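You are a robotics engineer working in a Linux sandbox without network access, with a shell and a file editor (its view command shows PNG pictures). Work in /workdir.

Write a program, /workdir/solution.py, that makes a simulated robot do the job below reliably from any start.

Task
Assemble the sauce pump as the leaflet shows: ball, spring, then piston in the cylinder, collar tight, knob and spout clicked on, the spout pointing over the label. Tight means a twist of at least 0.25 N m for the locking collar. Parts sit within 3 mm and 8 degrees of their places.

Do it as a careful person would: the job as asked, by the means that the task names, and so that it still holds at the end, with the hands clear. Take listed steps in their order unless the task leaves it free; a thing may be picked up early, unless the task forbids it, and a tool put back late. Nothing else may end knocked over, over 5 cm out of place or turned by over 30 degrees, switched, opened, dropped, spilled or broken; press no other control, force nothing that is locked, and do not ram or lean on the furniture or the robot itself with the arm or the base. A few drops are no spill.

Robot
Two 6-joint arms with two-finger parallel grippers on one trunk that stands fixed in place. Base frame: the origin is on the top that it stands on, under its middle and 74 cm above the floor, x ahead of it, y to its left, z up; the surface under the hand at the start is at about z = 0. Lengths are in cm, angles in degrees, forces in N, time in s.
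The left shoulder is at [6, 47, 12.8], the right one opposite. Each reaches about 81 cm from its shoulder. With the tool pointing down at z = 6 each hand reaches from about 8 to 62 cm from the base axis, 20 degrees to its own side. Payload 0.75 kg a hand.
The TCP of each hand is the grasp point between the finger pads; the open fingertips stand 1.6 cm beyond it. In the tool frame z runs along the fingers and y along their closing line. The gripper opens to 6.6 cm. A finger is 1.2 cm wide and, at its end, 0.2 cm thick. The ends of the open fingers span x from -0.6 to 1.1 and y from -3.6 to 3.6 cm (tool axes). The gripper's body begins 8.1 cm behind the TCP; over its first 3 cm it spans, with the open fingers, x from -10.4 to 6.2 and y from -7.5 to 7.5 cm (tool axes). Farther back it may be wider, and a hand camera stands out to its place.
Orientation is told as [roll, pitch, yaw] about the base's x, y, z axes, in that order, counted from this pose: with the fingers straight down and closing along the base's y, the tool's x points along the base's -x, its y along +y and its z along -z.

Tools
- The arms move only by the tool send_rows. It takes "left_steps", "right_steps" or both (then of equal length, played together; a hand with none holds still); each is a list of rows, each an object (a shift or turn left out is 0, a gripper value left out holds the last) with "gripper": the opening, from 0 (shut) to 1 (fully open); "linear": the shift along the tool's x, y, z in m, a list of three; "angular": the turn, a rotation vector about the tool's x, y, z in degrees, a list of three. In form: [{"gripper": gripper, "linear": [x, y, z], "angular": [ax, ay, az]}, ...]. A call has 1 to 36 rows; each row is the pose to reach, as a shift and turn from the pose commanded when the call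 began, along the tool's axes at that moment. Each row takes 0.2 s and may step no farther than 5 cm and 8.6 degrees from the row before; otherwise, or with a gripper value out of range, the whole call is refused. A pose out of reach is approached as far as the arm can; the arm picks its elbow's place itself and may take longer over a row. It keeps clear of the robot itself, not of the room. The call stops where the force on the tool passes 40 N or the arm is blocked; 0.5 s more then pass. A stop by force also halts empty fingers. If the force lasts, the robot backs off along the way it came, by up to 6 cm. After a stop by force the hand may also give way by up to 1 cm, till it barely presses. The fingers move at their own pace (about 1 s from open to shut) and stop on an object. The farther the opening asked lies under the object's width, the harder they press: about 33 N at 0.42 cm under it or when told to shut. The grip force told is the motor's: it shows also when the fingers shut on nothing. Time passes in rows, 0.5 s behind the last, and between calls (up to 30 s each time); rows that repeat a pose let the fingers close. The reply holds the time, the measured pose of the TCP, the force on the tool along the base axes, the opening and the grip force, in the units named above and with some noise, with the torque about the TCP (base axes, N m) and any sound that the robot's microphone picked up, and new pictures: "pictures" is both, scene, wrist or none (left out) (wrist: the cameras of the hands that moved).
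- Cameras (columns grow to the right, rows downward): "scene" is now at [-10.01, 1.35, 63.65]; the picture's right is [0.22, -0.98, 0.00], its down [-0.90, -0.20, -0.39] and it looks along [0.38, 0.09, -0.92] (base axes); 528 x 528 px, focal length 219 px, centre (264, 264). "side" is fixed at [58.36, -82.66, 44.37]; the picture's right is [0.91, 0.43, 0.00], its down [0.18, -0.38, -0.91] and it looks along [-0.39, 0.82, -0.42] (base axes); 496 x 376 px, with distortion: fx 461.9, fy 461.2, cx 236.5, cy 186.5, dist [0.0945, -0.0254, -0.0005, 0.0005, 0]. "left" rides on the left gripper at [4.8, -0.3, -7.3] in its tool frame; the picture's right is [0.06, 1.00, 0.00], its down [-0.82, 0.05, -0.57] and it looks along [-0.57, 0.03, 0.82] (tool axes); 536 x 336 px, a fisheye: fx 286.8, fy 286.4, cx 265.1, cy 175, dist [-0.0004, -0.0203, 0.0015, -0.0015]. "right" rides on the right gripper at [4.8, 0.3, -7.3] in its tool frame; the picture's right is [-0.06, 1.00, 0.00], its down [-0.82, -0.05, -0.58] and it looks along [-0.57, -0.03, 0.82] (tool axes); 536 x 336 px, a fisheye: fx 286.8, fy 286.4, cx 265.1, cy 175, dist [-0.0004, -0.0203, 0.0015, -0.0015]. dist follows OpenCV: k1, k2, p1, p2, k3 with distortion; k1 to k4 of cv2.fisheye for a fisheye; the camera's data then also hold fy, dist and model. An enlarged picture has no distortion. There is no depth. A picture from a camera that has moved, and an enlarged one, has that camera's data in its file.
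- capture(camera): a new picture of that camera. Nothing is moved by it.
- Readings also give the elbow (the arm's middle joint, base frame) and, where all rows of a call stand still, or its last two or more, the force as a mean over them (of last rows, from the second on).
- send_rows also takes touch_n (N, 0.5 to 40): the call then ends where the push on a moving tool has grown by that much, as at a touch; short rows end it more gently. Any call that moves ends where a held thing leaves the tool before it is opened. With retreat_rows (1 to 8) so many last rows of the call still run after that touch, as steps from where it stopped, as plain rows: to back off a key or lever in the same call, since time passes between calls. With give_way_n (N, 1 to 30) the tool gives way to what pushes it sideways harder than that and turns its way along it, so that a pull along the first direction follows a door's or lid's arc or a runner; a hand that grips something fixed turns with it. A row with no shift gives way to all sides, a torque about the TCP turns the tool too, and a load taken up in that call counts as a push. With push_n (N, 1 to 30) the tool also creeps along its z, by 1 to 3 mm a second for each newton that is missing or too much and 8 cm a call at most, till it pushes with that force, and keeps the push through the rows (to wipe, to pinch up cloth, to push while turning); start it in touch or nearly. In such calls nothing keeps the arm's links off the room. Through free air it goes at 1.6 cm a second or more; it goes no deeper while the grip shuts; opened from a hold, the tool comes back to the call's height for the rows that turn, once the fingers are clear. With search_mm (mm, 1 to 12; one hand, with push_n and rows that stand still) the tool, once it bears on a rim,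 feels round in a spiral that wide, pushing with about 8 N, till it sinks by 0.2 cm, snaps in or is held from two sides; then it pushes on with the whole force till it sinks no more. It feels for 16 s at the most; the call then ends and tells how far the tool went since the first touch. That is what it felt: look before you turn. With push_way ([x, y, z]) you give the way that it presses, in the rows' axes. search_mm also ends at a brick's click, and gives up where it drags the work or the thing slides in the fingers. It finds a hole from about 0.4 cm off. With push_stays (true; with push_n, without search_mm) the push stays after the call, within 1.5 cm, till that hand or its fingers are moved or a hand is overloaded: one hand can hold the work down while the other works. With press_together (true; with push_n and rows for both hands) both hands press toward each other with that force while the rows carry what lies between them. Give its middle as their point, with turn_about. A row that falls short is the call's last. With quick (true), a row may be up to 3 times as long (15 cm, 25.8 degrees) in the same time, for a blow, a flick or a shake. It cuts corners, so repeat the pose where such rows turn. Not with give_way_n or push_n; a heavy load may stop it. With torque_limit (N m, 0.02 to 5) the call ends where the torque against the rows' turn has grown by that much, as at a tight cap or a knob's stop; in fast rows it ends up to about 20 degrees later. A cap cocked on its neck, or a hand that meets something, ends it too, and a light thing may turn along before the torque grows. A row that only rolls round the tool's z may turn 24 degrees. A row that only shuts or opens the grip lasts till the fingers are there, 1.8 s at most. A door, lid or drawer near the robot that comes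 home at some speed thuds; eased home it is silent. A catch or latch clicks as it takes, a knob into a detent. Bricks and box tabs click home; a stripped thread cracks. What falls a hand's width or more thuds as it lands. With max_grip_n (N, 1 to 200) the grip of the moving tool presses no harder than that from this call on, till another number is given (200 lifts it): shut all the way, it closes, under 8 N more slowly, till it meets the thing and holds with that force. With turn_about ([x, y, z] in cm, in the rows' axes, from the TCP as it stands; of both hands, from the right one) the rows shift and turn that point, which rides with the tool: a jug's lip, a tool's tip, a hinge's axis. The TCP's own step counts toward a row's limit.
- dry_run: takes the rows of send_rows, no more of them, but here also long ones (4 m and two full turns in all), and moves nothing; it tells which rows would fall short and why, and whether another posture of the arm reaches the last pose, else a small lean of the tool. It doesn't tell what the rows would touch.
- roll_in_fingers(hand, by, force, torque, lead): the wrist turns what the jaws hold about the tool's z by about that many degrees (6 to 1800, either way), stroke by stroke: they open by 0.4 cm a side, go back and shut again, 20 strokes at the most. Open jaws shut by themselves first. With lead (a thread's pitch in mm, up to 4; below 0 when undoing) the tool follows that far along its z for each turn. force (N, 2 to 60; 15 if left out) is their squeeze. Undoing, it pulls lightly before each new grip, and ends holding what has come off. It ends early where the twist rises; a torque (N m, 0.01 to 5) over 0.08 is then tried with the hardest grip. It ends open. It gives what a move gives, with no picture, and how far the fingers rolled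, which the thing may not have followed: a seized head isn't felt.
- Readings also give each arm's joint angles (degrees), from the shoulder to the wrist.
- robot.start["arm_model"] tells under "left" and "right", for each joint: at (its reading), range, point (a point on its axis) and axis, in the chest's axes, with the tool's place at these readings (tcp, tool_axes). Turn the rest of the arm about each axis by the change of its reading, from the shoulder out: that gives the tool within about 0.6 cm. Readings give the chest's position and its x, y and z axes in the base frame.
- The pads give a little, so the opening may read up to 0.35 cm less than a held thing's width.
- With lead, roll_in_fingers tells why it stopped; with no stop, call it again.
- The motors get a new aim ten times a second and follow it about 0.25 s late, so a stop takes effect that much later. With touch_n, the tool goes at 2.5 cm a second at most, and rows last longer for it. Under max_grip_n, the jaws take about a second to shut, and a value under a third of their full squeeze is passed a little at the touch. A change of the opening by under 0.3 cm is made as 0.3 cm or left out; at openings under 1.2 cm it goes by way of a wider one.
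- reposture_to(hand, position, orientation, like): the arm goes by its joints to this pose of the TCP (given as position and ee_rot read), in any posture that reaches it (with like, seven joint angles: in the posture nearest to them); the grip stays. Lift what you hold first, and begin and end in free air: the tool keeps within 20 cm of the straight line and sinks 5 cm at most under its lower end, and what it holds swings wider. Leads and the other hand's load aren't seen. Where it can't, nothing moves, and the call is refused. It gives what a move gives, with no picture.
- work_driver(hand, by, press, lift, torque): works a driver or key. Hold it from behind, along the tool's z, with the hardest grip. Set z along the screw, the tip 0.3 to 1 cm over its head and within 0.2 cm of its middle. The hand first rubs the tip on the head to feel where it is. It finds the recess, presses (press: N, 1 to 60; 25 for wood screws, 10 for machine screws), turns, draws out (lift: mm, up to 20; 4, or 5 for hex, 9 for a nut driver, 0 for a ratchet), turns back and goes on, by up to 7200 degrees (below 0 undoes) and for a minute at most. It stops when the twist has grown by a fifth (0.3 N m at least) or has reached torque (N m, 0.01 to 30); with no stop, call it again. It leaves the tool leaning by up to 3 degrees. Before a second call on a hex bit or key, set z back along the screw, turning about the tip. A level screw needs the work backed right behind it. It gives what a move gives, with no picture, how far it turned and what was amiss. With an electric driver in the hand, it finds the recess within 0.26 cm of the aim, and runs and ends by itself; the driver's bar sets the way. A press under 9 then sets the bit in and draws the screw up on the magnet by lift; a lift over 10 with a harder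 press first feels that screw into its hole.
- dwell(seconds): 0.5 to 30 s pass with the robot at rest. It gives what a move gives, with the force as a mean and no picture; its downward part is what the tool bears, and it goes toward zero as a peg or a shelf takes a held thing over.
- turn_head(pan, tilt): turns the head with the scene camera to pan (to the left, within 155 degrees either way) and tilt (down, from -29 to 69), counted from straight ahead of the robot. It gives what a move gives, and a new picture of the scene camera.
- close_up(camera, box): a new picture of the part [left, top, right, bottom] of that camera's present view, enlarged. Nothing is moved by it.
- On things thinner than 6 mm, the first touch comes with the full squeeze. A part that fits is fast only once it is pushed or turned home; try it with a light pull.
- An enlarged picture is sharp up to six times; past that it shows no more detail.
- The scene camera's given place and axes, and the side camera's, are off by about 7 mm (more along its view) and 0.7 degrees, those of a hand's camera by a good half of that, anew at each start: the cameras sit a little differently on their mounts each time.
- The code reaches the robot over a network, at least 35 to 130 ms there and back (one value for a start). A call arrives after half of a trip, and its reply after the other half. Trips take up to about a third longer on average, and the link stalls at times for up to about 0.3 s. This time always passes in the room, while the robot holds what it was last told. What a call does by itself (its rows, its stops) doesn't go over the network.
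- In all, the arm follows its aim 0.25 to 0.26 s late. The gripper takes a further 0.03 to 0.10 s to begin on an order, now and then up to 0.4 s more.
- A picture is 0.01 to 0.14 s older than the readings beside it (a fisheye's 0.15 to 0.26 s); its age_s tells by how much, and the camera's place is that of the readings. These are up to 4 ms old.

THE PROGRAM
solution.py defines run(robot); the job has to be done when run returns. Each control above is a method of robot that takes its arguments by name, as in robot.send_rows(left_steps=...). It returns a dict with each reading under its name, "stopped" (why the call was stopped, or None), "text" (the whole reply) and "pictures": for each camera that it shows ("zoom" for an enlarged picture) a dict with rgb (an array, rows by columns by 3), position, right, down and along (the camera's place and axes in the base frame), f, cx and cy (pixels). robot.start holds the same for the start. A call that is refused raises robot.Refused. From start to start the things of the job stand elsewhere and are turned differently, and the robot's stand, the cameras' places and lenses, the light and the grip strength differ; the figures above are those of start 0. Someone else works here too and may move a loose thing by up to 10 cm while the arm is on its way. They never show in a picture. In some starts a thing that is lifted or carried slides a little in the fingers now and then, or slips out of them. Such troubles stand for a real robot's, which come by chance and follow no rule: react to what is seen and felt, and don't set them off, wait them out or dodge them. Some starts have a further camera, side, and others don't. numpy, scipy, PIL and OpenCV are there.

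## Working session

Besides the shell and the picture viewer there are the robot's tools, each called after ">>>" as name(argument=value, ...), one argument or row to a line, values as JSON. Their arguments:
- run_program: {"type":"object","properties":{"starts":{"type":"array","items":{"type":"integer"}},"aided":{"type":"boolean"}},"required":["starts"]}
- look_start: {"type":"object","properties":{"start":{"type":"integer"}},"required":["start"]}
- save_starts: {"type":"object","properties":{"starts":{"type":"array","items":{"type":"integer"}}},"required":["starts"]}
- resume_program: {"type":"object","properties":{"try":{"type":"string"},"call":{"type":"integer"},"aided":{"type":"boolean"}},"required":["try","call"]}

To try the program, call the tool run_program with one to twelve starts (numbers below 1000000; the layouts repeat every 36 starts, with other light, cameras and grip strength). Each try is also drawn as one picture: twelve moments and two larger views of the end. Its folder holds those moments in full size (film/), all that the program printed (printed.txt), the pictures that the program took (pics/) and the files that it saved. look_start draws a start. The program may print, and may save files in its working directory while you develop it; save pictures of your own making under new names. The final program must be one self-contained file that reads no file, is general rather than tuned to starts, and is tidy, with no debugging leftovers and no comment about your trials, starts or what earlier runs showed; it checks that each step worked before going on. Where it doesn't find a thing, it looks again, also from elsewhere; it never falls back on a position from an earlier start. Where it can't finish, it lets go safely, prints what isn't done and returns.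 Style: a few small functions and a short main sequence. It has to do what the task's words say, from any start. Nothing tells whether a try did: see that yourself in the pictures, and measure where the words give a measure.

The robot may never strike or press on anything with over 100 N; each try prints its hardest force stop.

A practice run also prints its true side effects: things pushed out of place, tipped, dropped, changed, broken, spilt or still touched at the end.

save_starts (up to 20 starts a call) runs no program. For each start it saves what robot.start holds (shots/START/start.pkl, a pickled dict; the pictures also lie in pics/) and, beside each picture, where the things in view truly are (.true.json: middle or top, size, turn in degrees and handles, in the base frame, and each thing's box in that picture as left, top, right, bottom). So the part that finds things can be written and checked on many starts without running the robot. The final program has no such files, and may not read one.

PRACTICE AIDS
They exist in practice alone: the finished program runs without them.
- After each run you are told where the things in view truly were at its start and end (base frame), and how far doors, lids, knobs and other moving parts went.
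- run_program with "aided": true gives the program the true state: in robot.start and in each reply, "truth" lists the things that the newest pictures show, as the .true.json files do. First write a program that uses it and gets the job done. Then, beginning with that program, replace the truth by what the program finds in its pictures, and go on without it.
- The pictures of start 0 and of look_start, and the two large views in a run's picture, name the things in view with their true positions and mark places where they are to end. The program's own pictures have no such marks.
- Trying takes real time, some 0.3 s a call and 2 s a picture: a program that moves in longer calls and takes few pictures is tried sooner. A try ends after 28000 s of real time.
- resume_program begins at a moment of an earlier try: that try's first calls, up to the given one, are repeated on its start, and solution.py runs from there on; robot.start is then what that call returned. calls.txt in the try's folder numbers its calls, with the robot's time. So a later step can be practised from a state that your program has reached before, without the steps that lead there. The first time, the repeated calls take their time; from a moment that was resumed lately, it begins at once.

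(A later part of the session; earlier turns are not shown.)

```bash
cd /workdir && cat src/50_plan.py && cat s118.py && cat feas.py
```

```text
# ---------------------------------------------------------------- choosing grips and places

ANY_WAY = range(0, 360, 15)


def grips(name, point, width, opening, depth, tilts, azimuths=ANY_WAY, axes=None):
    """Ways to take a part: the pads meet it at `point`, `depth` behind the fingertips, and the hand meets it nowhere else."""
    G = frame(point, axes) @ postures(azimuths, tilts) @ frame((-0.2, 0, depth - 1.6))
    if name in SMALL:
        filling = np.vstack([hand_balls(width), hand_balls(opening)])
        G = G[(thing(name).gap(carried(G, filling).reshape(-1, 3)).reshape(len(G), -1) - filling[:, 3]).min(1) > -0.05]
    return G, width, opening


def wall_grips(x, y, z, depth):
    return grips("wall", (x, y, z), 0.3, 2.6, depth, range(-50, 51, 10), (90, 270) if abs(y) <= CORE[1] else (0, 180))


def lean(most, least=0, step=10):
    return [tilt for tilt in range(-most, most + 1, step) if abs(tilt) >= least]


# The grips with which a part is brought to its seat, and further ones for merely picking it up.
GRIPS = {
    "jar": [wall_grips(*point, 7.0, 1.2) for point in ((4.85, 0), (-4.85, 0), (0, 6.65), (0, -6.65))],
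    "lid": [grips("lid", (*NECK, 2.2), 3.74, 5.8, 0.8, lean(60))],
    "cylinder": [grips("cylinder", (0, 0, 10.25), 3.6, 5.6, 0.55, lean(90))],
    "ball": [grips("ball", (0, 0, 0.8), 1.6, 3.2, 0.35, lean(70))],
    "spring": [grips("spring", (0, 0, 4.0), 2.0, 3.8, 0.6, lean(90))],
    "piston": [grips("piston", (0, 0, 6.8), 0.98, 3.4, 0.9, lean(90))],
    "collar": [grips("collar", (0, 0, 1.6), 5.0, 6.6, 0.9, lean(70))],
    "knob": [grips("knob", (0, 0, 1.8), 4.0, 6.0, 0.8, lean(70))],
    "spout": [grips("spout", (0, 0, 5.3), 1.06, 2.8, 0.7, (0, 10, 20), (270,))],
}
SPARE_GRIPS = {
    "cylinder": [grips("wall", (0, 0, 4.5), 2.84, 4.6, 0.7, lean(135, 45, 15))],
    "spring": [grips("spring", (0, 0, 1.2), 2.0, 3.6, 0.5, lean(180, 60, 15))],
    "piston": [grips("piston", (0, 0, 0.9), 2.1, 3.8, 0.6, lean(180, 60, 15))],
    "collar": [grips("collar", (0, 0, 1.0), 5.0, 6.6, 0.8, lean(180, 60, 15))],
    "knob": [grips("knob", (0, 0, 1.7), 4.0, 6.0, 0.6, lean(180, 60, 15))],
    "spout": [grips("spout", (0, 0, 2.0), 1.88, 3.2, 0.5, lean(150, 30)), grips("spout", (0, 0, 3.9), 1.06, 2.2, 0.3, lean(150, 30, 15))]
    + [grips("spout", (0, y, 5.9), 1.06, 2.4, 0.3, lean(150, 30, 15), axes=turn(x=90)) for y in (-2.4, -4)]
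    + [grips("spout", (0, y, 5.9), 1.06, 2.4, 0.12, [t for t in lean(145, 35, 5) if abs(abs(t) - 90) > 30], (0, 180), turn(x=90)) for y in (-2, -3.4)],
}
SPOUT_LEVER = grips("spout", (0, -4, 5.9), 1.06, 2.8, 0.7, lean(20), (90, 270))
FORCES = {"ball": 15}

# part: its host, its place in the host's frame, how high above that it starts to enter and is let go, its possible turns
SEATS = {
    "jar": ("stand", (0, 0, 1.4), 7.1, 1.6, (0, 180)),
    "lid": ("jar", (0, 0, 7.97), 0.63, -0.5, (0,)),
    "cylinder": ("lid", (*NECK, -6.53), 9.6, 0.2, ANY_WAY),
    "ball": ("cylinder", (0, 0, 0.4), 10.9, 10.9, ANY_WAY),
    "spring": ("cylinder", (0, 0, 2.4), 8.4, 5.3, ANY_WAY),
    "piston": ("cylinder", (0, 0, 7.2), 3.6, 0, ANY_WAY),
    "collar": ("cylinder", (0, 0, 8.57), 6.4, 0.8, ANY_WAY),
    "knob": ("piston", (0, 0, 6.8), 1.0, 0, ANY_WAY),
    "spout": ("lid", (*PORT, 0.7), 1.2, 0.1, (0,)),
}
RESTS_AT, CLICKED = {"collar": 0.8}, ("knob", "spout")
MEETINGS = np.vstack([frame((x, y, 28)) @ postures(range(0, 360, 30), lean(75, 0, 15), lean(60, 0, 30)) for x in (20, 30) for y in (-10, 0, 10)])


def crowding(room, least):
    return np.where(room > least, 4 * np.exp(least - np.maximum(room, least)), np.inf)


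def back(distance):
    return frame((0, 0, -distance))


def seats(bench, name):
    """The poses that the part may have in its place."""
    host, place, entry, _, turns = SEATS[name]
    yaw = yaw_of(bench["stand"].T)
    poses = about(2, yaw + np.array(turns, float) + (wrap(yaw_of(bench[host].T) - yaw) / 2 if name == "spout" else 0))
    if name == "ball":
        poses = np.array([frame(0.8 * UP) @ a @ about(1, tilt) @ b @ back(0.8) for tilt in (0, 25, 50) for a in poses[::2] for b in poses[::2]])
    return frame(apply(bench[host].T, place + entry * UP) - entry * UP) @ poses


def awkwardness(arm, T, *others):
    """The cost of working with the hand at the poses T, and of passing through the others."""
    return np.maximum.reduce([arm.strain(pose) for pose in (T, *others)]) + 4 * (1 + T[..., 2, 2]) + 40 * T[..., 2, 1] ** 2


def placings(bench, arm, part, way, goals, rise, dues=0):
    """For each grip of one kind: the least cost of bringing the part to one of the goals, and the index of that goal."""
    G, width, opening = way
    ends = goals[None] @ G[:, None]
    cost, every = awkwardness(arm, ends, raised(ends, rise + 2.5)) + dues, np.arange(len(G))
    best = np.argsort(cost, 1)[:, :5 if len(G) > 1 else None]
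    ends, cost = ends[every[:, None], best], cost[every[:, None], best]
    fine = np.isfinite(cost)
    if fine.any():
        cost[fine] += crowding(arm.room(ends[fine], bench.around(part), (width + opening) / 2), -0.25)
    return cost.min(1), best[every, cost.argmin(1)]


def best_grip(bench, part, prospects):
    """The cost, arm, grip, route and sequel for taking the part where it lies.

    A prospect is an arm, a kind of grips, what each of them costs later on, the route that follows and each grip's sequel.
    """
    best, things = (np.inf, None, None, None, None), bench.around(part)
    for arm, (G, width, opening), later, route, sequels in prospects:
        some = np.flatnonzero((later < best[0]) & ((part.T @ G)[:, 2, 2] < -0.2))
        T = part.T @ G[some]
        cost = later[some] + awkwardness(arm, T, T @ back(6), raised(T, 5)) + 2 * np.maximum(T[:, 2, 0], 0) + bench.wariness(T)
        cost += 2 * np.maximum(np.linalg.norm((T[:, :3, 3] - part.middle)[:, :2], axis=1) - 5, 0) * (part.name == "jar")

        def crowd(few):
            room = np.minimum(*[arm.room(T[few] @ back(d), things, opening, floor=-9) for d in (0, 2.5)])
            return crowding(room, 0.1) + crowding(5 * arm.room(T[few], [], opening), -0.3)

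        k, cost = cheapest(cost, crowd, best[0])
        if k is not None:
            best = (cost, arm, (G[some[k]], width, opening), route, sequels[some[k]])
    return best


def all_grips(part):
    return GRIPS[part.name] + SPARE_GRIPS.get(part.name, [])


def to_seat(bench, part, ways):
    """The prospects of bringing the part straight to its seat."""
    _, _, entry, low, _ = SEATS[part.name]
    goals = raised(seats(bench, part.name), low)
    return [(arm, way, placings(bench, arm, part, way, goals, entry - low)[0], "seat", way[0]) for arm in bench.arms for way in ways]


def to_other_hand(bench, part, direct):
    """The prospects of passing the part to the hand that brings it to its seat."""
    prospects = []
    for (taker, (G, _, opening), later, *_), way in itertools.product(direct, SPARE_GRIPS.get(part.name, [])):
        some, filling = np.argsort(later)[:24], hand_balls(way[2])
        P = carried(way[0], filling).reshape(-1, 3)
        room = np.array([(Body("hand", fingers(opening) + [PALM], G[k]).gap(P).reshape(len(way[0]), -1) - filling[:, 3]).min(1) for k in some])
        cost = later[some, None] + crowding(room, 0.3) + 10
        prospects.append((bench.partner(taker), way, cost.min(0), "hand", G[some[cost.argmin(0)]]))
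    return prospects


def rests(name, spins=(0,)):
    """The turns in which the part can rest on the table, each with how unsafely it does."""
    tilts = enumerate(dict.fromkeys([*LOOKS[name][1], 0]))
    return [(turn(z=yaw) @ turn(y=tilt) @ turn(z=spin), 12.0 * k) for k, tilt in tilts for yaw in range(0, 360, 45) for spin in spins]


def free_places(bench, part, turns, avoid=()):
    """The part's poses with these turns at free places on the table, and how unsafe each is."""
    hull, others, sites = part.hull(), [*bench.around(part), *avoid], []
    grid = np.array([(x, y, 1.0) for x in range(14, 50, 3) for y in range(-39, 40, 3)])
    room = np.min([np.minimum(other.gap(grid), 20) for other in others], 0) - np.linalg.norm(np.ptp(hull[:, :2], axis=0)) / 2.4
    for k in np.argsort(np.abs(grid[:, 1]) + np.abs(grid[:, 0] - 28) - 4 * np.minimum(room, 7)):
        if room[k] > 2.5 and len(sites) < 8 and all(np.linalg.norm(grid[k] - site) > 8 for site in sites):
            sites.append(grid[k] - UP)
    poses = np.array([resting(hull, R) for R, _ in turns])
    return np.array([frame(site) @ poses for site in sites]).reshape(-1, 4, 4), np.tile([due for _, due in turns], len(sites))


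def to_table(bench, part, onward=(), avoid=()):
    """The prospects of setting the part down, where it suits the prospects `onward`."""
    (poses, dues), here = free_places(bench, part, rests(part.name), avoid), part.local
    for k in range(len(poses) if onward else 0):
        part.T = poses[k]
        dues[k] += 15 + min(best_grip(bench, part, onward)[0], 60)
    part.local = here
    found = [(arm, way, *placings(bench, arm, part, way, poses, 2, dues)) for arm in bench.arms for way in all_grips(part) if len(poses)]
    return [(arm, way, cost, "table", poses[goal]) for arm, way, cost, goal in found]


def plan(bench, part):
    """The best way for the part toward its seat: straight, by way of the other hand, or by way of the table."""
    prospects = to_seat(bench, part, GRIPS[part.name])
    if best_grip(bench, part, prospects)[0] > 20:
        prospects += to_other_hand(bench, part, prospects)
    if best_grip(bench, part, prospects)[0] > 35:
        prospects += to_table(bench, part, prospects)
    return best_grip(bench, part, prospects)


def plan_meeting(bench, giver, G):
    """The pose in which a hand best offers its load to the other hand's grip G."""
    taker, ends = bench.partner(giver), MEETINGS @ giver.load.local @ G
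    apart = giver.side * ((MEETINGS - ends) @ back(18))[:, 1, 3]
    cost = sum(np.maximum(arm.strain(T), arm.strain(T @ back(6))) + 4 * (1 + T[:, 2, 2]) for arm, T in ((giver, MEETINGS), (taker, ends)))
    k = cheapest(cost + crowding(apart / 3, 2), lambda few: crowding(np.minimum(
        giver.room(MEETINGS[few], bench.around(), loaded=True), taker.room(ends[few], bench.around())), 3))[0]
    if k is None:
        raise Trouble(f"the hands find no place to pass the {giver.load.name}")
    return MEETINGS[k]


def plan_shift(bench):
    """The shift of the stand that brings it within easy reach of the arms, and the parts that lie in its way."""
    stand, others = bench["stand"], bench.around(bench["stand"])
    fetchers = [min(bench.arms, key=lambda arm: np.linalg.norm(arm.shoulder - bench["ball"].p))] if "ball" in bench.things else bench.arms
    shifts = np.array([(0.0, 0, 0)] + [d * turn(z=a)[:, 0] for d in (3, 4.5, 6, 8, 10, 13, 16, 20, 24) for a in range(0, 360, 10)])
    length, rim = np.linalg.norm(shifts, axis=1), apply(stand.T, MODELS["stand"][0].ring(2.05, 0.5, 40)[0])
    tolls = np.array([8 if other.name in SEATS and other.name != "ball" else np.inf for other in others])

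    def reach(point, hands, heights, arms):
        poses = np.array([frame(shift) @ stand.T @ frame((*point, 0)) @ hands for shift in shifts])
        return np.min([awkwardness(arm, *[raised(poses, z) for z in heights]).min(1) for arm in arms], 0)

    def gaps(shift):
        return np.array([[min(other.gap(rim + share * shift).min(), 9) for other in others] for share in np.linspace(0, 1, 9)])

    def blocked(gap):
        return np.any(gap < np.minimum(gap[0] - 0.2, 1.5), 0)

    def crowd(gap):
        return np.where(blocked(gap), tolls, np.maximum(np.minimum(gap[0], 6) - gap[-1], 0) / 2).sum()

    cost = (2 * reach(NECK, postures(range(0, 360, 90), (0,)), (13, 22), bench.arms) + reach(PORT, postures((270,), (0,)), (15, 21), bench.arms)
            + reach(NECK, postures(range(0, 360, 30), lean(40, 0, 20)), (14, 19), fetchers) + 0.25 * length + 3 * (length > 0))
    shift = shifts[cheapest(cost, lambda few: np.array([crowd(gaps(shift)) for shift in shifts[few]]))[0] or 0]
    return shift, list(itertools.compress(others, blocked(gaps(shift))))
from fake import *
d=pickle.load(open('runs/055_start118/ck_put_in_knob.pkl','rb')); b=parked(118)
for n,(T,sp,par,step) in d['things'].items(): b.things[n]=Body(n,MODELS[n],T,sp,step=step)
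for n,(T,sp,par,step) in d['things'].items(): b[n].parent=b.things.get(par)
for a,s in zip(b.arms,d['arms']): a.error=s['error']; print(a.name,a.error.round(1),a.limits.tolist())
G=GRIPS['spout'][0][0]; E=raised(seats(b,'spout'),0.1)[0]@G
for a in b.arms:
    print(a.name); print(a.aim(E).round(),a.aim(raised(E,3.6)).round(),a.strain(E),a.strain(raised(E,3.6)))
    print({o.name:a.room(E,[o],1.9).round(2) for o in b.around(b['spout']) if a.room(E,[o],1.9).min()<2},a.room(E,[],1.9))
from fake import *
def one(s):
    b=true_bench(s); t0=time.process_time(); sh,bl=plan_shift(b); p0=b['stand'].p.copy(); o=''
    if len(bl):
        lane=Body('lane',[Block(np.vstack([b['stand'].corners(),b['stand'].corners()+sh]))],np.eye(4))
        for p in bl:
            c,arm,g,route,seq=best_grip(b,p,to_table(b,p,avoid=[lane])); o+=f'[{p.name} {c:.0f}]'
            if arm: p.T=seq
    b['stand'].T=frame(sh)@b['stand'].T
    o=f'{s:2d} st{p0[:2].round()} shift{sh[:2].round()} {o} | '
    for n in SEATS:
        p=b[n]; x=''
        for k in range(3):
            c,arm,g,route,seq=plan(b,p)
            if arm is None: x+='STUCK'; break
            x+=f'{arm.name[0]}{c:.0f}w{g[1]:.0f}t{angle((p.T@g[0])[:3,2],-UP):.0f}{route[0]}>'
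            if route=='hand':
                arm.load=p; old=p.local; p.local=inv(g[0])
                try: T=plan_meeting(b,arm,seq); x+=f'({arm.strain(T):.0f},{b.partner(arm).strain(T@p.local@seq):.0f})'
                except Trouble: x+='NOMEET'
                arm.load=None; p.local=old
            if route!='table': break
            p.T=seq
        if k or c>10: o+=f'{n[:3]} {x} '
        p.parent=b[SEATS[n][0]]; p.T=seats(b,n)[0]
    return o+f'{time.process_time()-t0:.0f}s'
if __name__=='__main__':
    from multiprocessing import Pool
    print({n:[len(g[0]) for g in GRIPS[n]+SPARE_GRIPS.get(n,[])] for n in GRIPS})
    for o in Pool(2).imap(one,[int(a) for a in sys.argv[1:]] or range(36)): print(o,flush=True)
```

```bash
cd /workdir && cat src/60_steps.py
```

```text
# ---------------------------------------------------------------- handling things

BORNE = 11


def held(bench, arm):
    """The held part, as a group to look at.  It may have turned between the pads, and slid down."""
    lever = np.eye(6)
    lever[:3, 3:] = np.radians(np.cross(np.eye(3), arm.load.p - apply(arm.hand.T, (0.2, 0, 1))).T)
    play = spread([0.2, 0.08, 0.2], [1.5, 4, 3], arm.hand.T[:3, :3]) + spread(0.3 * UP, 0)
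    arm.load.spread = (0.15 if arm.load.name == "ball" else 1 + bench.failures) * lever @ play @ lever.T
    return [arm.load]


def attach(body, parent):
    T, body.parent = body.T, parent
    body.T = T


def over_seat(bench, part, within):
    return part.name in SEATS and np.hypot(*(part.p - seats(bench, part.name)[0][:3, 3])[:2]) < within


def leave_in_seat(bench, part):
    """Takes it that the part has come to rest in its seat."""
    host, place, *_ = SEATS[part.name]
    attach(part, bench[host])
    part.local, part.spread = frame(place + RESTS_AT.get(part.name, 0) * UP, turn(z=yaw_of(part.local))), None


def close_on(bench, arm, part, grip, force):
    """Brings the fingers round the part, steering by the hand's camera, and shuts them."""
    G, width, arm.opening = grip
    arm.grip(arm.opening)
    bench.travel(arm, part.T @ G @ back(6))
    group = lineage(part) + [body for body in bench.around(part) if body.name == "rack" and body.gap(part.middle[None])[0] < 4]
    if part.parent is None:
        part.spread = part.spread + spread([0.6, 0.6, 0], 0)
    for distance in (2.8, 1.6):
        if not look(bench, arm, group, margin=distance - 0.7):
            if part.parent is None and part.name != "stand":
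                bench.forget(part)
            raise Trouble(f"the {part.name} is not where it was")
        arm.move(part.T @ G @ back(distance), 0.15, 2)
    for distance in (0.8, 0.3, 0, 0):
        if arm.borne < BORNE or distance == 0.8:
            arm.move(part.T @ G @ back(distance), 0.08, 1)
    arm.held_width = arm.grip(0, force)
    if abs(arm.held_width - width + 0.1) > min(0.4, 0.55 * width):
        raise Trouble(f"the fingers missed the {part.name}")


def take(bench, arm, part, grip):
    if arm is None:
        raise Trouble(f"no hand gets at the {part.name}")
    bench.tried.append(part.T @ grip[0])
    close_on(bench, arm, part, grip, FORCES.get(part.name, 200))
    attach(part, arm.hand)
    part.local[1, 3] -= apply(part.local, grip[0][:3, 3])[1]
    arm.load, arm.ready = part, False


def let_go(arm):
    """Opens the fingers and draws them back."""
    was = arm.width
    if arm.grip(max(arm.opening, was)) < min(arm.opening - 0.3, was + 0.8):
        arm.grip(was)
        arm.move(raised(arm.hand.T, 1.5), tries=1)
        arm.grip(arm.opening)
    if arm.load and arm.load.parent is arm.hand:
        attach(arm.load, None)
        arm.load.spread = ON_TABLE
    arm.load = None
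    arm.move(next((T for d in (5, 3, 1.5) if np.isfinite(arm.strain(T := arm.hand.T @ back(d)))), arm.hand.T), tries=1)


def lift(bench, arm):
    """Lifts the hand, and what it holds, clear of everything."""
    poses = np.array([raised(arm.hand.T, dz) for dz in range(3, 16)])
    poses = poses[np.isfinite(arm.strain(poses))]
    if len(poses):
        room = np.minimum(arm.room(poses, bench.around(), loaded=True), 2.5)
        arm.move(poses[np.argmax(room - 0.05 * poses[:, 2, 3])], tries=1)


def lower(arm, T, guided=0.0):
    """Lowers the hand to T, or till something bears it, and returns how far it stays above.

    Within the height `guided` above T the hand is not steered sideways any more.
    """
    lost, left = 0.0, arm.hand.p[2] - T[2, 3]
    while left > 0.12 and lost < 1.25:
        step = np.clip(left, 0.2, 0.35)
        arm.follow(arm.line(raised(T, left - step) if left > guided else raised(arm.hand.T, -step)))
        was, left = left, arm.hand.p[2] - T[2, 3]
        lost = max(0.85 * lost + step - (was - left), 0) if arm.borne < BORNE else np.inf
    return left


def set_down(bench, arm, T):
    """Puts the held part on the table, in the pose T."""
    part = arm.load
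    bench.travel(arm, raised(T @ inv(part.local), 3))
    look(bench, arm, held(bench, arm))
    arm.move(raised(T @ inv(part.local), 1.2), 0.3)
    lower(arm, raised(T @ inv(part.local), -1.2))
    arm.press(1, 3)
    let_go(arm)
    part.T = frame(part.p * [1, 1, 0] + T[2, 3] * UP, T[:3, :3])


def put_away(bench, arm):
    """Puts the held part down at a free place: in a pose in which it rests, or else as it hangs from the hand."""
    part = arm.load
    hanging = [(T[:3, :3], 60.0) for T in postures(range(0, 360, 45), (-30, 0, 30)) @ part.local]
    poses, dues = free_places(bench, part, rests(part.name, ANY_WAY if part.name in ROUND else (0,)) + hanging)
    set_down(bench, arm, poses[placings(bench, arm, part, (inv(part.local)[None], arm.width, arm.opening), poses, 2, dues)[1][0]])


def hand_over(bench, giver, G):
    """Passes the held part to the other hand, which takes it by the grip G."""
    part, taker = giver.load, bench.partner(giver)
    bench.travel(giver, plan_meeting(bench, giver, G))
    if not look(bench, giver, held(bench, giver)):
        raise Trouble(f"the {part.name} is not to be seen in the fingers")
    giver.hand.spread = giver.doubt() + spread(0.3, 0.5)
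    take(bench, taker, part, (G, *GRIPS[part.name][0][1:]))
    let_go(giver)
    bench.park(giver)
    return taker


def pick(bench, part, choice):
    """Picks the part up as chosen; sets it down again or passes it on if that is its route.  Returns the arm that then has it."""
    _, arm, grip, route, sequel = choice
    take(bench, arm, part, grip)
    lift(bench, arm)
    if route == "table":
        return set_down(bench, arm, sequel)
    return hand_over(bench, arm, sequel) if route == "hand" else arm


def fetch(bench, name):
    """Gets the part into a hand that can bring it to its seat, and returns that arm."""
    arm = next((arm for arm in bench.arms if arm.load), None)
    for _ in range(4):
        if arm is None:
            part = examine(bench, name)
            arm = pick(bench, part, plan(bench, part))
    if arm is None:
        raise Trouble(f"no grip suits the {name}")
    arm.ready = True
    return arm


def recover(bench):
    """After a failed step: frees the hands, but for a part that is ready for its seat, and looks over the table anew."""
    for arm in sorted(bench.arms, key=lambda arm: bool(arm.load)):
        part = arm.load
        if part and part.name in SEATS and part.parent is arm.hand:
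            lost = arm.grip(0, FORCES.get(part.name, 200)) < 0.5 * arm.held_width
            if part.snapped or lost and arm.ready and over_seat(bench, part, 2):
                leave_in_seat(bench, part)
            elif lost:
                attach(bench.things.pop(part.name), None)
        if not (part and part.name in SEATS and part.parent is arm.hand):
            let_go(arm)
        lift(bench, arm)
    survey(bench)
    for arm in bench.arms:
        if arm.load and not arm.ready:
            put_away(bench, arm)
            survey(bench)


# ---------------------------------------------------------------- the steps of the job

# part: how far it may lie off its seat sideways, upward and by tilt, and how much play it has there sideways, by tilt and by turn
FITS = {
    "jar": ((0.6, 0.8, 2.5), (0.05, 0.1, 0.5)), "lid": ((0.55, 0.55, 2.2), (0.15, 0.1, 1.5)), "cylinder": ((0.4, 0.4, 5), (0.06, 0.3, 0.1)),
    "piston": ((0.4, 0.6, 8), (0.05, 1.5, 0.1)), "collar": ((0.5, 0.45, 6), (0.1, 0.5, 0.1)), "knob": ((0.5, 0.45, 8), (0.05, 1, 0.1)),
    "spout": ((0.4, 0.45, 8), (0.05, 1, 2)),
}


def lean_in(bench, arm, rim):
    """Dips one corner of the held jar under the pose `rim`, slides it into the stand's corner and levels the jar."""
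    paths, tip = [], arm.load.local[:3, 3]
    for way in itertools.product((1, -1), (1, -1), (0,)):
        corner = frame(np.multiply(way, [*CORE, 0]) + way)
        tipped = corner @ frame(R=turn(*np.cross(UP, 12 * unit(np.divide(way, [*CORE, 1]))))) @ inv(corner)
        steps = ((-0.5, 1, tipped), (-0.5, -0.9, tipped), (0.25, -0.9, tipped), (0.35, -0.9, np.eye(4)), (0, -1.5, np.eye(4)))
        paths.append(np.array([rim @ frame(np.multiply(shift, way) + height * UP) @ lean @ inv(arm.load.local) for shift, height, lean in steps]))
    above, dipped, *onward = min(paths, key=lambda path: np.max(arm.strain(path) + crowding(arm.room(path, bench.around()), -0.3)))
    arm.move(above, 0.12, 3, tip)
    lower(arm, dipped)
    for T in onward:
        arm.move(T, 0.12, 1, tip)


def rub_in(arm, T):
    """Lowers the held lid toward T and circles with it on the jar's rim, so that it drops in."""
    pressed = raised(T, max(lower(arm, T) - 0.7, 0))
    arm.follow(arm.aim(np.array([frame(0.35 * turn(z=a)[:, 0]) @ pressed for a in range(0, 361, 30)] + [pressed])))


def sink(arm, T, guided):
    """Lowers the held part to T.  Where it catches on a rim, it feels round for its hole."""
    name = arm.load.name
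    for searches in range(0 if name in ("jar", "lid", "ball") else 3, -1, -1):
        if arm.load.snapped or lower(arm, T, guided) < (1.3 if name in LARGE else 0.4):
            return
        if searches:
            arm.press(3, 3, search_mm=4)
    raise Trouble(f"the {name} does not go in")


def insert(bench, arm, again=True):
    """Brings the held part into its seat, as far as the height at which it is let go.  If it has turned in the fingers, it plans again."""
    part, gripped = arm.load, arm.load.local
    host, _, entry, low, _ = SEATS[part.name]
    guide = bench["piston" if part.name == "collar" else host]
    cost, (k,) = placings(bench, arm, part, (inv(part.local)[None], arm.width, arm.width), raised(seats(bench, part.name), low), entry - low)
    if not np.isfinite(cost[0]):
        arm.ready = False
        raise Trouble(f"the {part.name} sits badly in the fingers")

    def goal(height):
        seat = seats(bench, part.name)[k]
        if part.name == "collar":
            seat[:2, 3] = apply(guide.T, 7.8 * UP)[:2]
        return raised(seat, height) @ inv(part.local)

    ring = apply(goal(entry) @ part.local, (hull := part.hull())[hull[:, 2] < hull[:, 2].min() + 1])
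    bench.travel(arm, lookout(bench, arm, goal(entry + 2.5), lineage(guide)[:2], ring))
    if not look(bench, arm, lineage(guide), held(bench, arm), with_head=True):
        arm.ready = bench.failures % 3 < 2
        raise Trouble(f"the {part.name} or the {guide.name} is not to be seen")
    if again and angle(gripped[:3, 2], part.local[:3, 2]) > 9:
        return insert(bench, arm, False)
    arm.move(raised(goal(entry + 2.5), max(arm.hand.p[2] - goal(entry + 2.5)[2, 3], 0) / 2), 0.3)
    arm.move(goal(entry + 2.0), 0.2)
    lower(arm, goal(entry + 1.0))
    look(bench, arm, held(bench, arm) + lineage(guide), with_head=True)
    while arm.room(goal(low)[None], bench.around())[0] < 0 and low < entry - 0.3:
        low += 0.1
    if part.name == "jar":
        lean_in(bench, arm, goal(entry) @ part.local)
    else:
        arm.move(goal(entry + 0.6), 0.08, 3, part.local[:3, 3])
    if part.name == "lid":
        rub_in(arm, goal(low))
    sink(arm, goal(low), entry - low - 0.5)
    if part.name == "spout" and not part.snapped:
        if not look(bench, arm, held(bench, arm) + lineage(guide), with_head=True) or not over_seat(bench, part, 0.35):
            raise Trouble("the spout has missed its port")
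        arm.move(goal(part.p[2] - seats(bench, "spout")[0][2, 3]), 0.8, 2, part.local[:3, 3])


def set_straight(bench, part, ways):
    """Takes hold of a part that stands askew or loose in its seat, and sets it right without drawing it out.  Returns the arm."""
    _, arm, grip, *_ = best_grip(bench, part, to_seat(bench, part, ways))
    part.spread = spread(0.15, 4)
    take(bench, arm, part, grip)
    seat, local = min(seats(bench, part.name), key=lambda T: np.linalg.norm(offset(T, part.T)[3:])), part.local
    height = max(part.p[2] - seat[2, 3], 0)
    leave_in_seat(bench, part)
    arm.move(raised(seat, height) @ inv(local), 0.1, 3, local[:3, 3])
    sink(arm, raised(seat, SEATS[part.name][3]) @ inv(local), 2)
    part.T = seat
    return arm


def click(arm):
    """Pushes the held part home, harder and harder till it is heard to snap."""
    for force in (4, 10, 16, 20, 24, 28):
        if not arm.load.snapped:
            arm.press(force)
    arm.press(1)


def inspect(bench, part, height):
    """Whether the part sits in its seat at that height; None if it is not to be seen there."""
    (sideways, upward, tilt), (play, wobble, twist) = FITS[part.name]
    place, verdict = np.add(SEATS[part.name][1], height * UP), None
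    for sides, doubt in ((slanted(35, 45), 1), (slanted(15, 55, azimuths=range(15, 360, 60)), 6)):
        part.spread = doubt * spread([0.2, 0.2, 0.4], [3, 3, 3 if part.name in ROUND else 5])
        arm = approach(bench, bench.arms, part.middle, sides, 24)
        if arm and look(bench, arm, lineage(part), margin=1.5):
            miss, slant, yaw, verdict = part.local[:3, 3] - place, angle(part.local[:3, 2], UP), yaw_of(part.local), False
            askew = part.name == "spout" and abs(offset(seats(bench, "spout")[0], part.T)[5]) > 4.5
            if np.hypot(*miss[:2]) < sideways and abs(miss[2]) < upward and slant < tilt and not askew:
                part.local, part.spread = frame(place + miss * [0.7, 0.7, 0], turn(z=yaw)), spread([play, play, 0.02], [wobble, wobble, twist])
                return True
    part.spread = spread(0.3, 3)
    return verdict


def look_into(bench, part):
    """Whether the ball or spring is in the cylinder; None if not.  The bore's bottom is black, but for the ball in the middle and the spring round it."""
    cylinder = bench["cylinder"]
    rings = [MODELS["cylinder"][0].ring(r, z, 36)[0] for r, z in ((0.3, 1.9) if part.name == "ball" else (0.95, 2.4), (1.11, 8.5))]
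    arm = approach(bench, bench.arms, apply(cylinder.T, 10.8 * UP), UP[None], 14)
    for _ in range(4 * bool(arm)):
        view = look(bench, arm, lineage(cylinder), margin=0.3)
        if view and np.hypot(*apply(inv(cylinder.T), view.eye)[:2]) < 0.6:
            bottom, wall = (np.median(view.colours(view.project(apply(cylinder.T, P))).mean(1)) for P in rings)
            if bottom > 0.7 * wall:
                return True
        arm.move(frame((apply(cylinder.T, 24.8 * UP) - arm.wide().eye) * [1, 1, 0]) @ arm.hand.T, 0.1, 2)
    return None


def is_home(bench, part):
    """Whether the part is in its place; None if it is not to be seen there."""
    verdict = inspect(bench, part, RESTS_AT.get(part.name, 0)) if part.name in FITS else look_into(bench, part)
    if part.name in CLICKED and not part.snapped:
        verdict = verdict and bench.failures > 2
    bench.fitted += [part.name] * bool(verdict)
    return verdict


def put_in(bench, name):
    """Takes one part to its seat, and checks that it is there.  A part that was left there before is looked at first."""
    part = bench.things.get(name)
    if part in bench.pump():
        verdict = is_home(bench, part)
        if verdict:
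            return
        if verdict is None:
            del bench.things[name]
    if name in CLICKED and part in bench.pump() and over_seat(bench, part, 0.8) and angle(part.T[:3, 2], UP) < 15:
        if name == "spout" and part.snapped:
            let_go(set_straight(bench, part, [SPOUT_LEVER]))
        arm = set_straight(bench, part, GRIPS[name])
    else:
        arm = fetch(bench, name)
        insert(bench, arm)
    leave_in_seat(bench, arm.load)
    if name in CLICKED:
        click(arm)
    let_go(arm)
    if not is_home(bench, bench[name]):
        raise Trouble(f"the {name} does not sit right")


def stroke_room(bench, arm, collar):
    """The cost of turning the collar with this arm, the hand's pose where a stroke begins, and how far it may go."""
    T, angles = frame(apply(collar.T, 2.0 * UP), TOOL_DOWN), np.arange(-100, 101, 10)
    poses = T @ about(2, angles - arm.aim(T)[5])
    free = np.isfinite(arm.strain(poses @ back(6))) & (arm.room(poses, bench.around(collar), 6.2) > 0.5)
    first, count = max(((k, np.argmin(np.r_[free[k:], False])) for k in range(len(angles))), key=lambda run: run[1])
    return arm.strain(poses[12]) + 300 / max(10 * count - 30, 1e-3), poses[first], min(10 * count - 10, 175)


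def twist(arm):
    """Turns on in small steps till the collar resists enough, and returns the greatest twist that it bore."""
    twists = [0.0]
    while len(twists) < 20 and twists[-1] < 0.5 and arm.width > arm.held_width - 0.3:
        twists.append(arm.roll(1.9, 2)[arm.name + "_ft_torque"][2])
    return max(twists)


def tighten(bench):
    """Runs the collar down with a light grip, which slips before anything comes to harm, and then draws it tight."""
    collar = bench["collar"]
    (cost, T, stroke), arm = min([(stroke_room(bench, arm, collar), arm) for arm in bench.arms], key=lambda pair: pair[0][0])
    if cost > 100:
        raise Trouble("there is no room to turn the collar")
    close_on(bench, arm, collar, (inv(collar.T) @ T, 5.0, 6.6), 15)
    home, seated, tight = arm.q, False, False
    for _ in range(int(2600 / stroke)):
        tight = seated and twist(arm) > 0.42
        if tight:
            break
        seated = not seated and bool(arm.roll(stroke, 10, torque_limit=0.3)["stopped"])
        arm.grip(6.6)
        arm.roll(home[5] - arm.q[5], 20)
        arm.move(arm.true(home), 0.1, 2)
        arm.held_width = arm.grip(0, 200 if seated else 15)
    let_go(arm)
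    collar.local = frame(SEATS["collar"][1])
    if not tight or not inspect(bench, collar, 0):
        raise Trouble("the collar is not tight")


def drag_grips(stand, shift):
    """Pinches of the stand's wall on the line through its middle: the one for pulling and the one for pushing it."""
    way = stand.T[:3, :3].T @ shift
    way = way[:2] / np.max(np.abs(way[:2]) / np.add(CORE, 1.9))
    point = np.where(np.abs(way) > np.add(CORE, 1.89), way, np.clip(way, 0.4 - np.array(CORE), np.array(CORE) - 0.4))
    return [wall_grips(*sign * point, 7.5, 0.8) for sign in (1, -1)]


def bring_near(bench):
    """Slides the stand to where the arms reach it well, unless it stands there already."""
    for _ in range(5):
        stand, (shift, blockers) = bench["stand"], plan_shift(bench)
        lane = Body("lane", [Block(np.vstack([stand.corners(), stand.corners() + shift]))], np.eye(4))
        if blockers:
            pick(bench, blockers[0], best_grip(bench, blockers[0], to_table(bench, blockers[0], avoid=[lane])))
            continue
        if not shift.any():
            return
        goal = (frame(shift) @ stand.T)[None]
        _, arm, grip, *_ = best_grip(bench, stand, [(arm, way, due + placings(bench, arm, stand, way, goal, 2)[0], "slide", way[0])
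                                                    for arm in bench.arms for way, due in zip(drag_grips(stand, shift), (0, 4))])
        if arm is None:
            return
        take(bench, arm, stand, grip)
        arm.move(frame(shift) @ arm.hand.T, 1, 2)
        let_go(arm)
        stand.T, stand.spread = frame(stand.p * [1, 1, 0], turn(z=yaw_of(stand.T))), spread([1, 1, 0.04], [0.2, 0.2, 6])
        found = approach(bench, [arm], stand.middle, slanted(0, 20), 28) and look(bench, arm, [stand], margin=4)
        stand.spread = ON_TABLE
        if not found:
            raise Trouble("the stand is not where it was slid to")


def get_ready(bench):
    survey(bench)
    examine(bench, "stand")
    for arm in bench.arms:
        look_at_fingers(arm)
        get_bearings(bench, arm)
    find_label(bench)


def persist(bench, step, *args):
    """Does one step, and tries again where it goes wrong.  Returns whether it is done."""
    bench.tried, bench.phantoms = [], []
    for bench.failures in range(8):
        try:
            if bench.failures:
                recover(bench)
            step(bench, *args)
            return True
        except (Trouble, ValueError, LookupError) as trouble:
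            print(f"Trouble: {trouble}.")
    return False


def give_up(bench):
    """Puts down what the hands hold, and takes them out of the way."""
    for arm in bench.arms:
        arm.ready = False
    persist(bench, recover)


def run(robot):
    bench = Bench(robot)
    steps = [("finding the things", get_ready), ("bringing the stand within reach", bring_near)]
    for name in SEATS:
        steps += [(f"fitting the {name}", put_in, name)] + [("tightening the collar", tighten)] * (name == "collar")
    while steps and persist(bench, *steps[0][1:]):
        steps.pop(0)
    if steps:
        give_up(bench)
    persist(bench, Bench.rest)
    print("Not done: " + ", ".join(step[0] for step in steps) + "." if steps else "The pump is assembled.")
```

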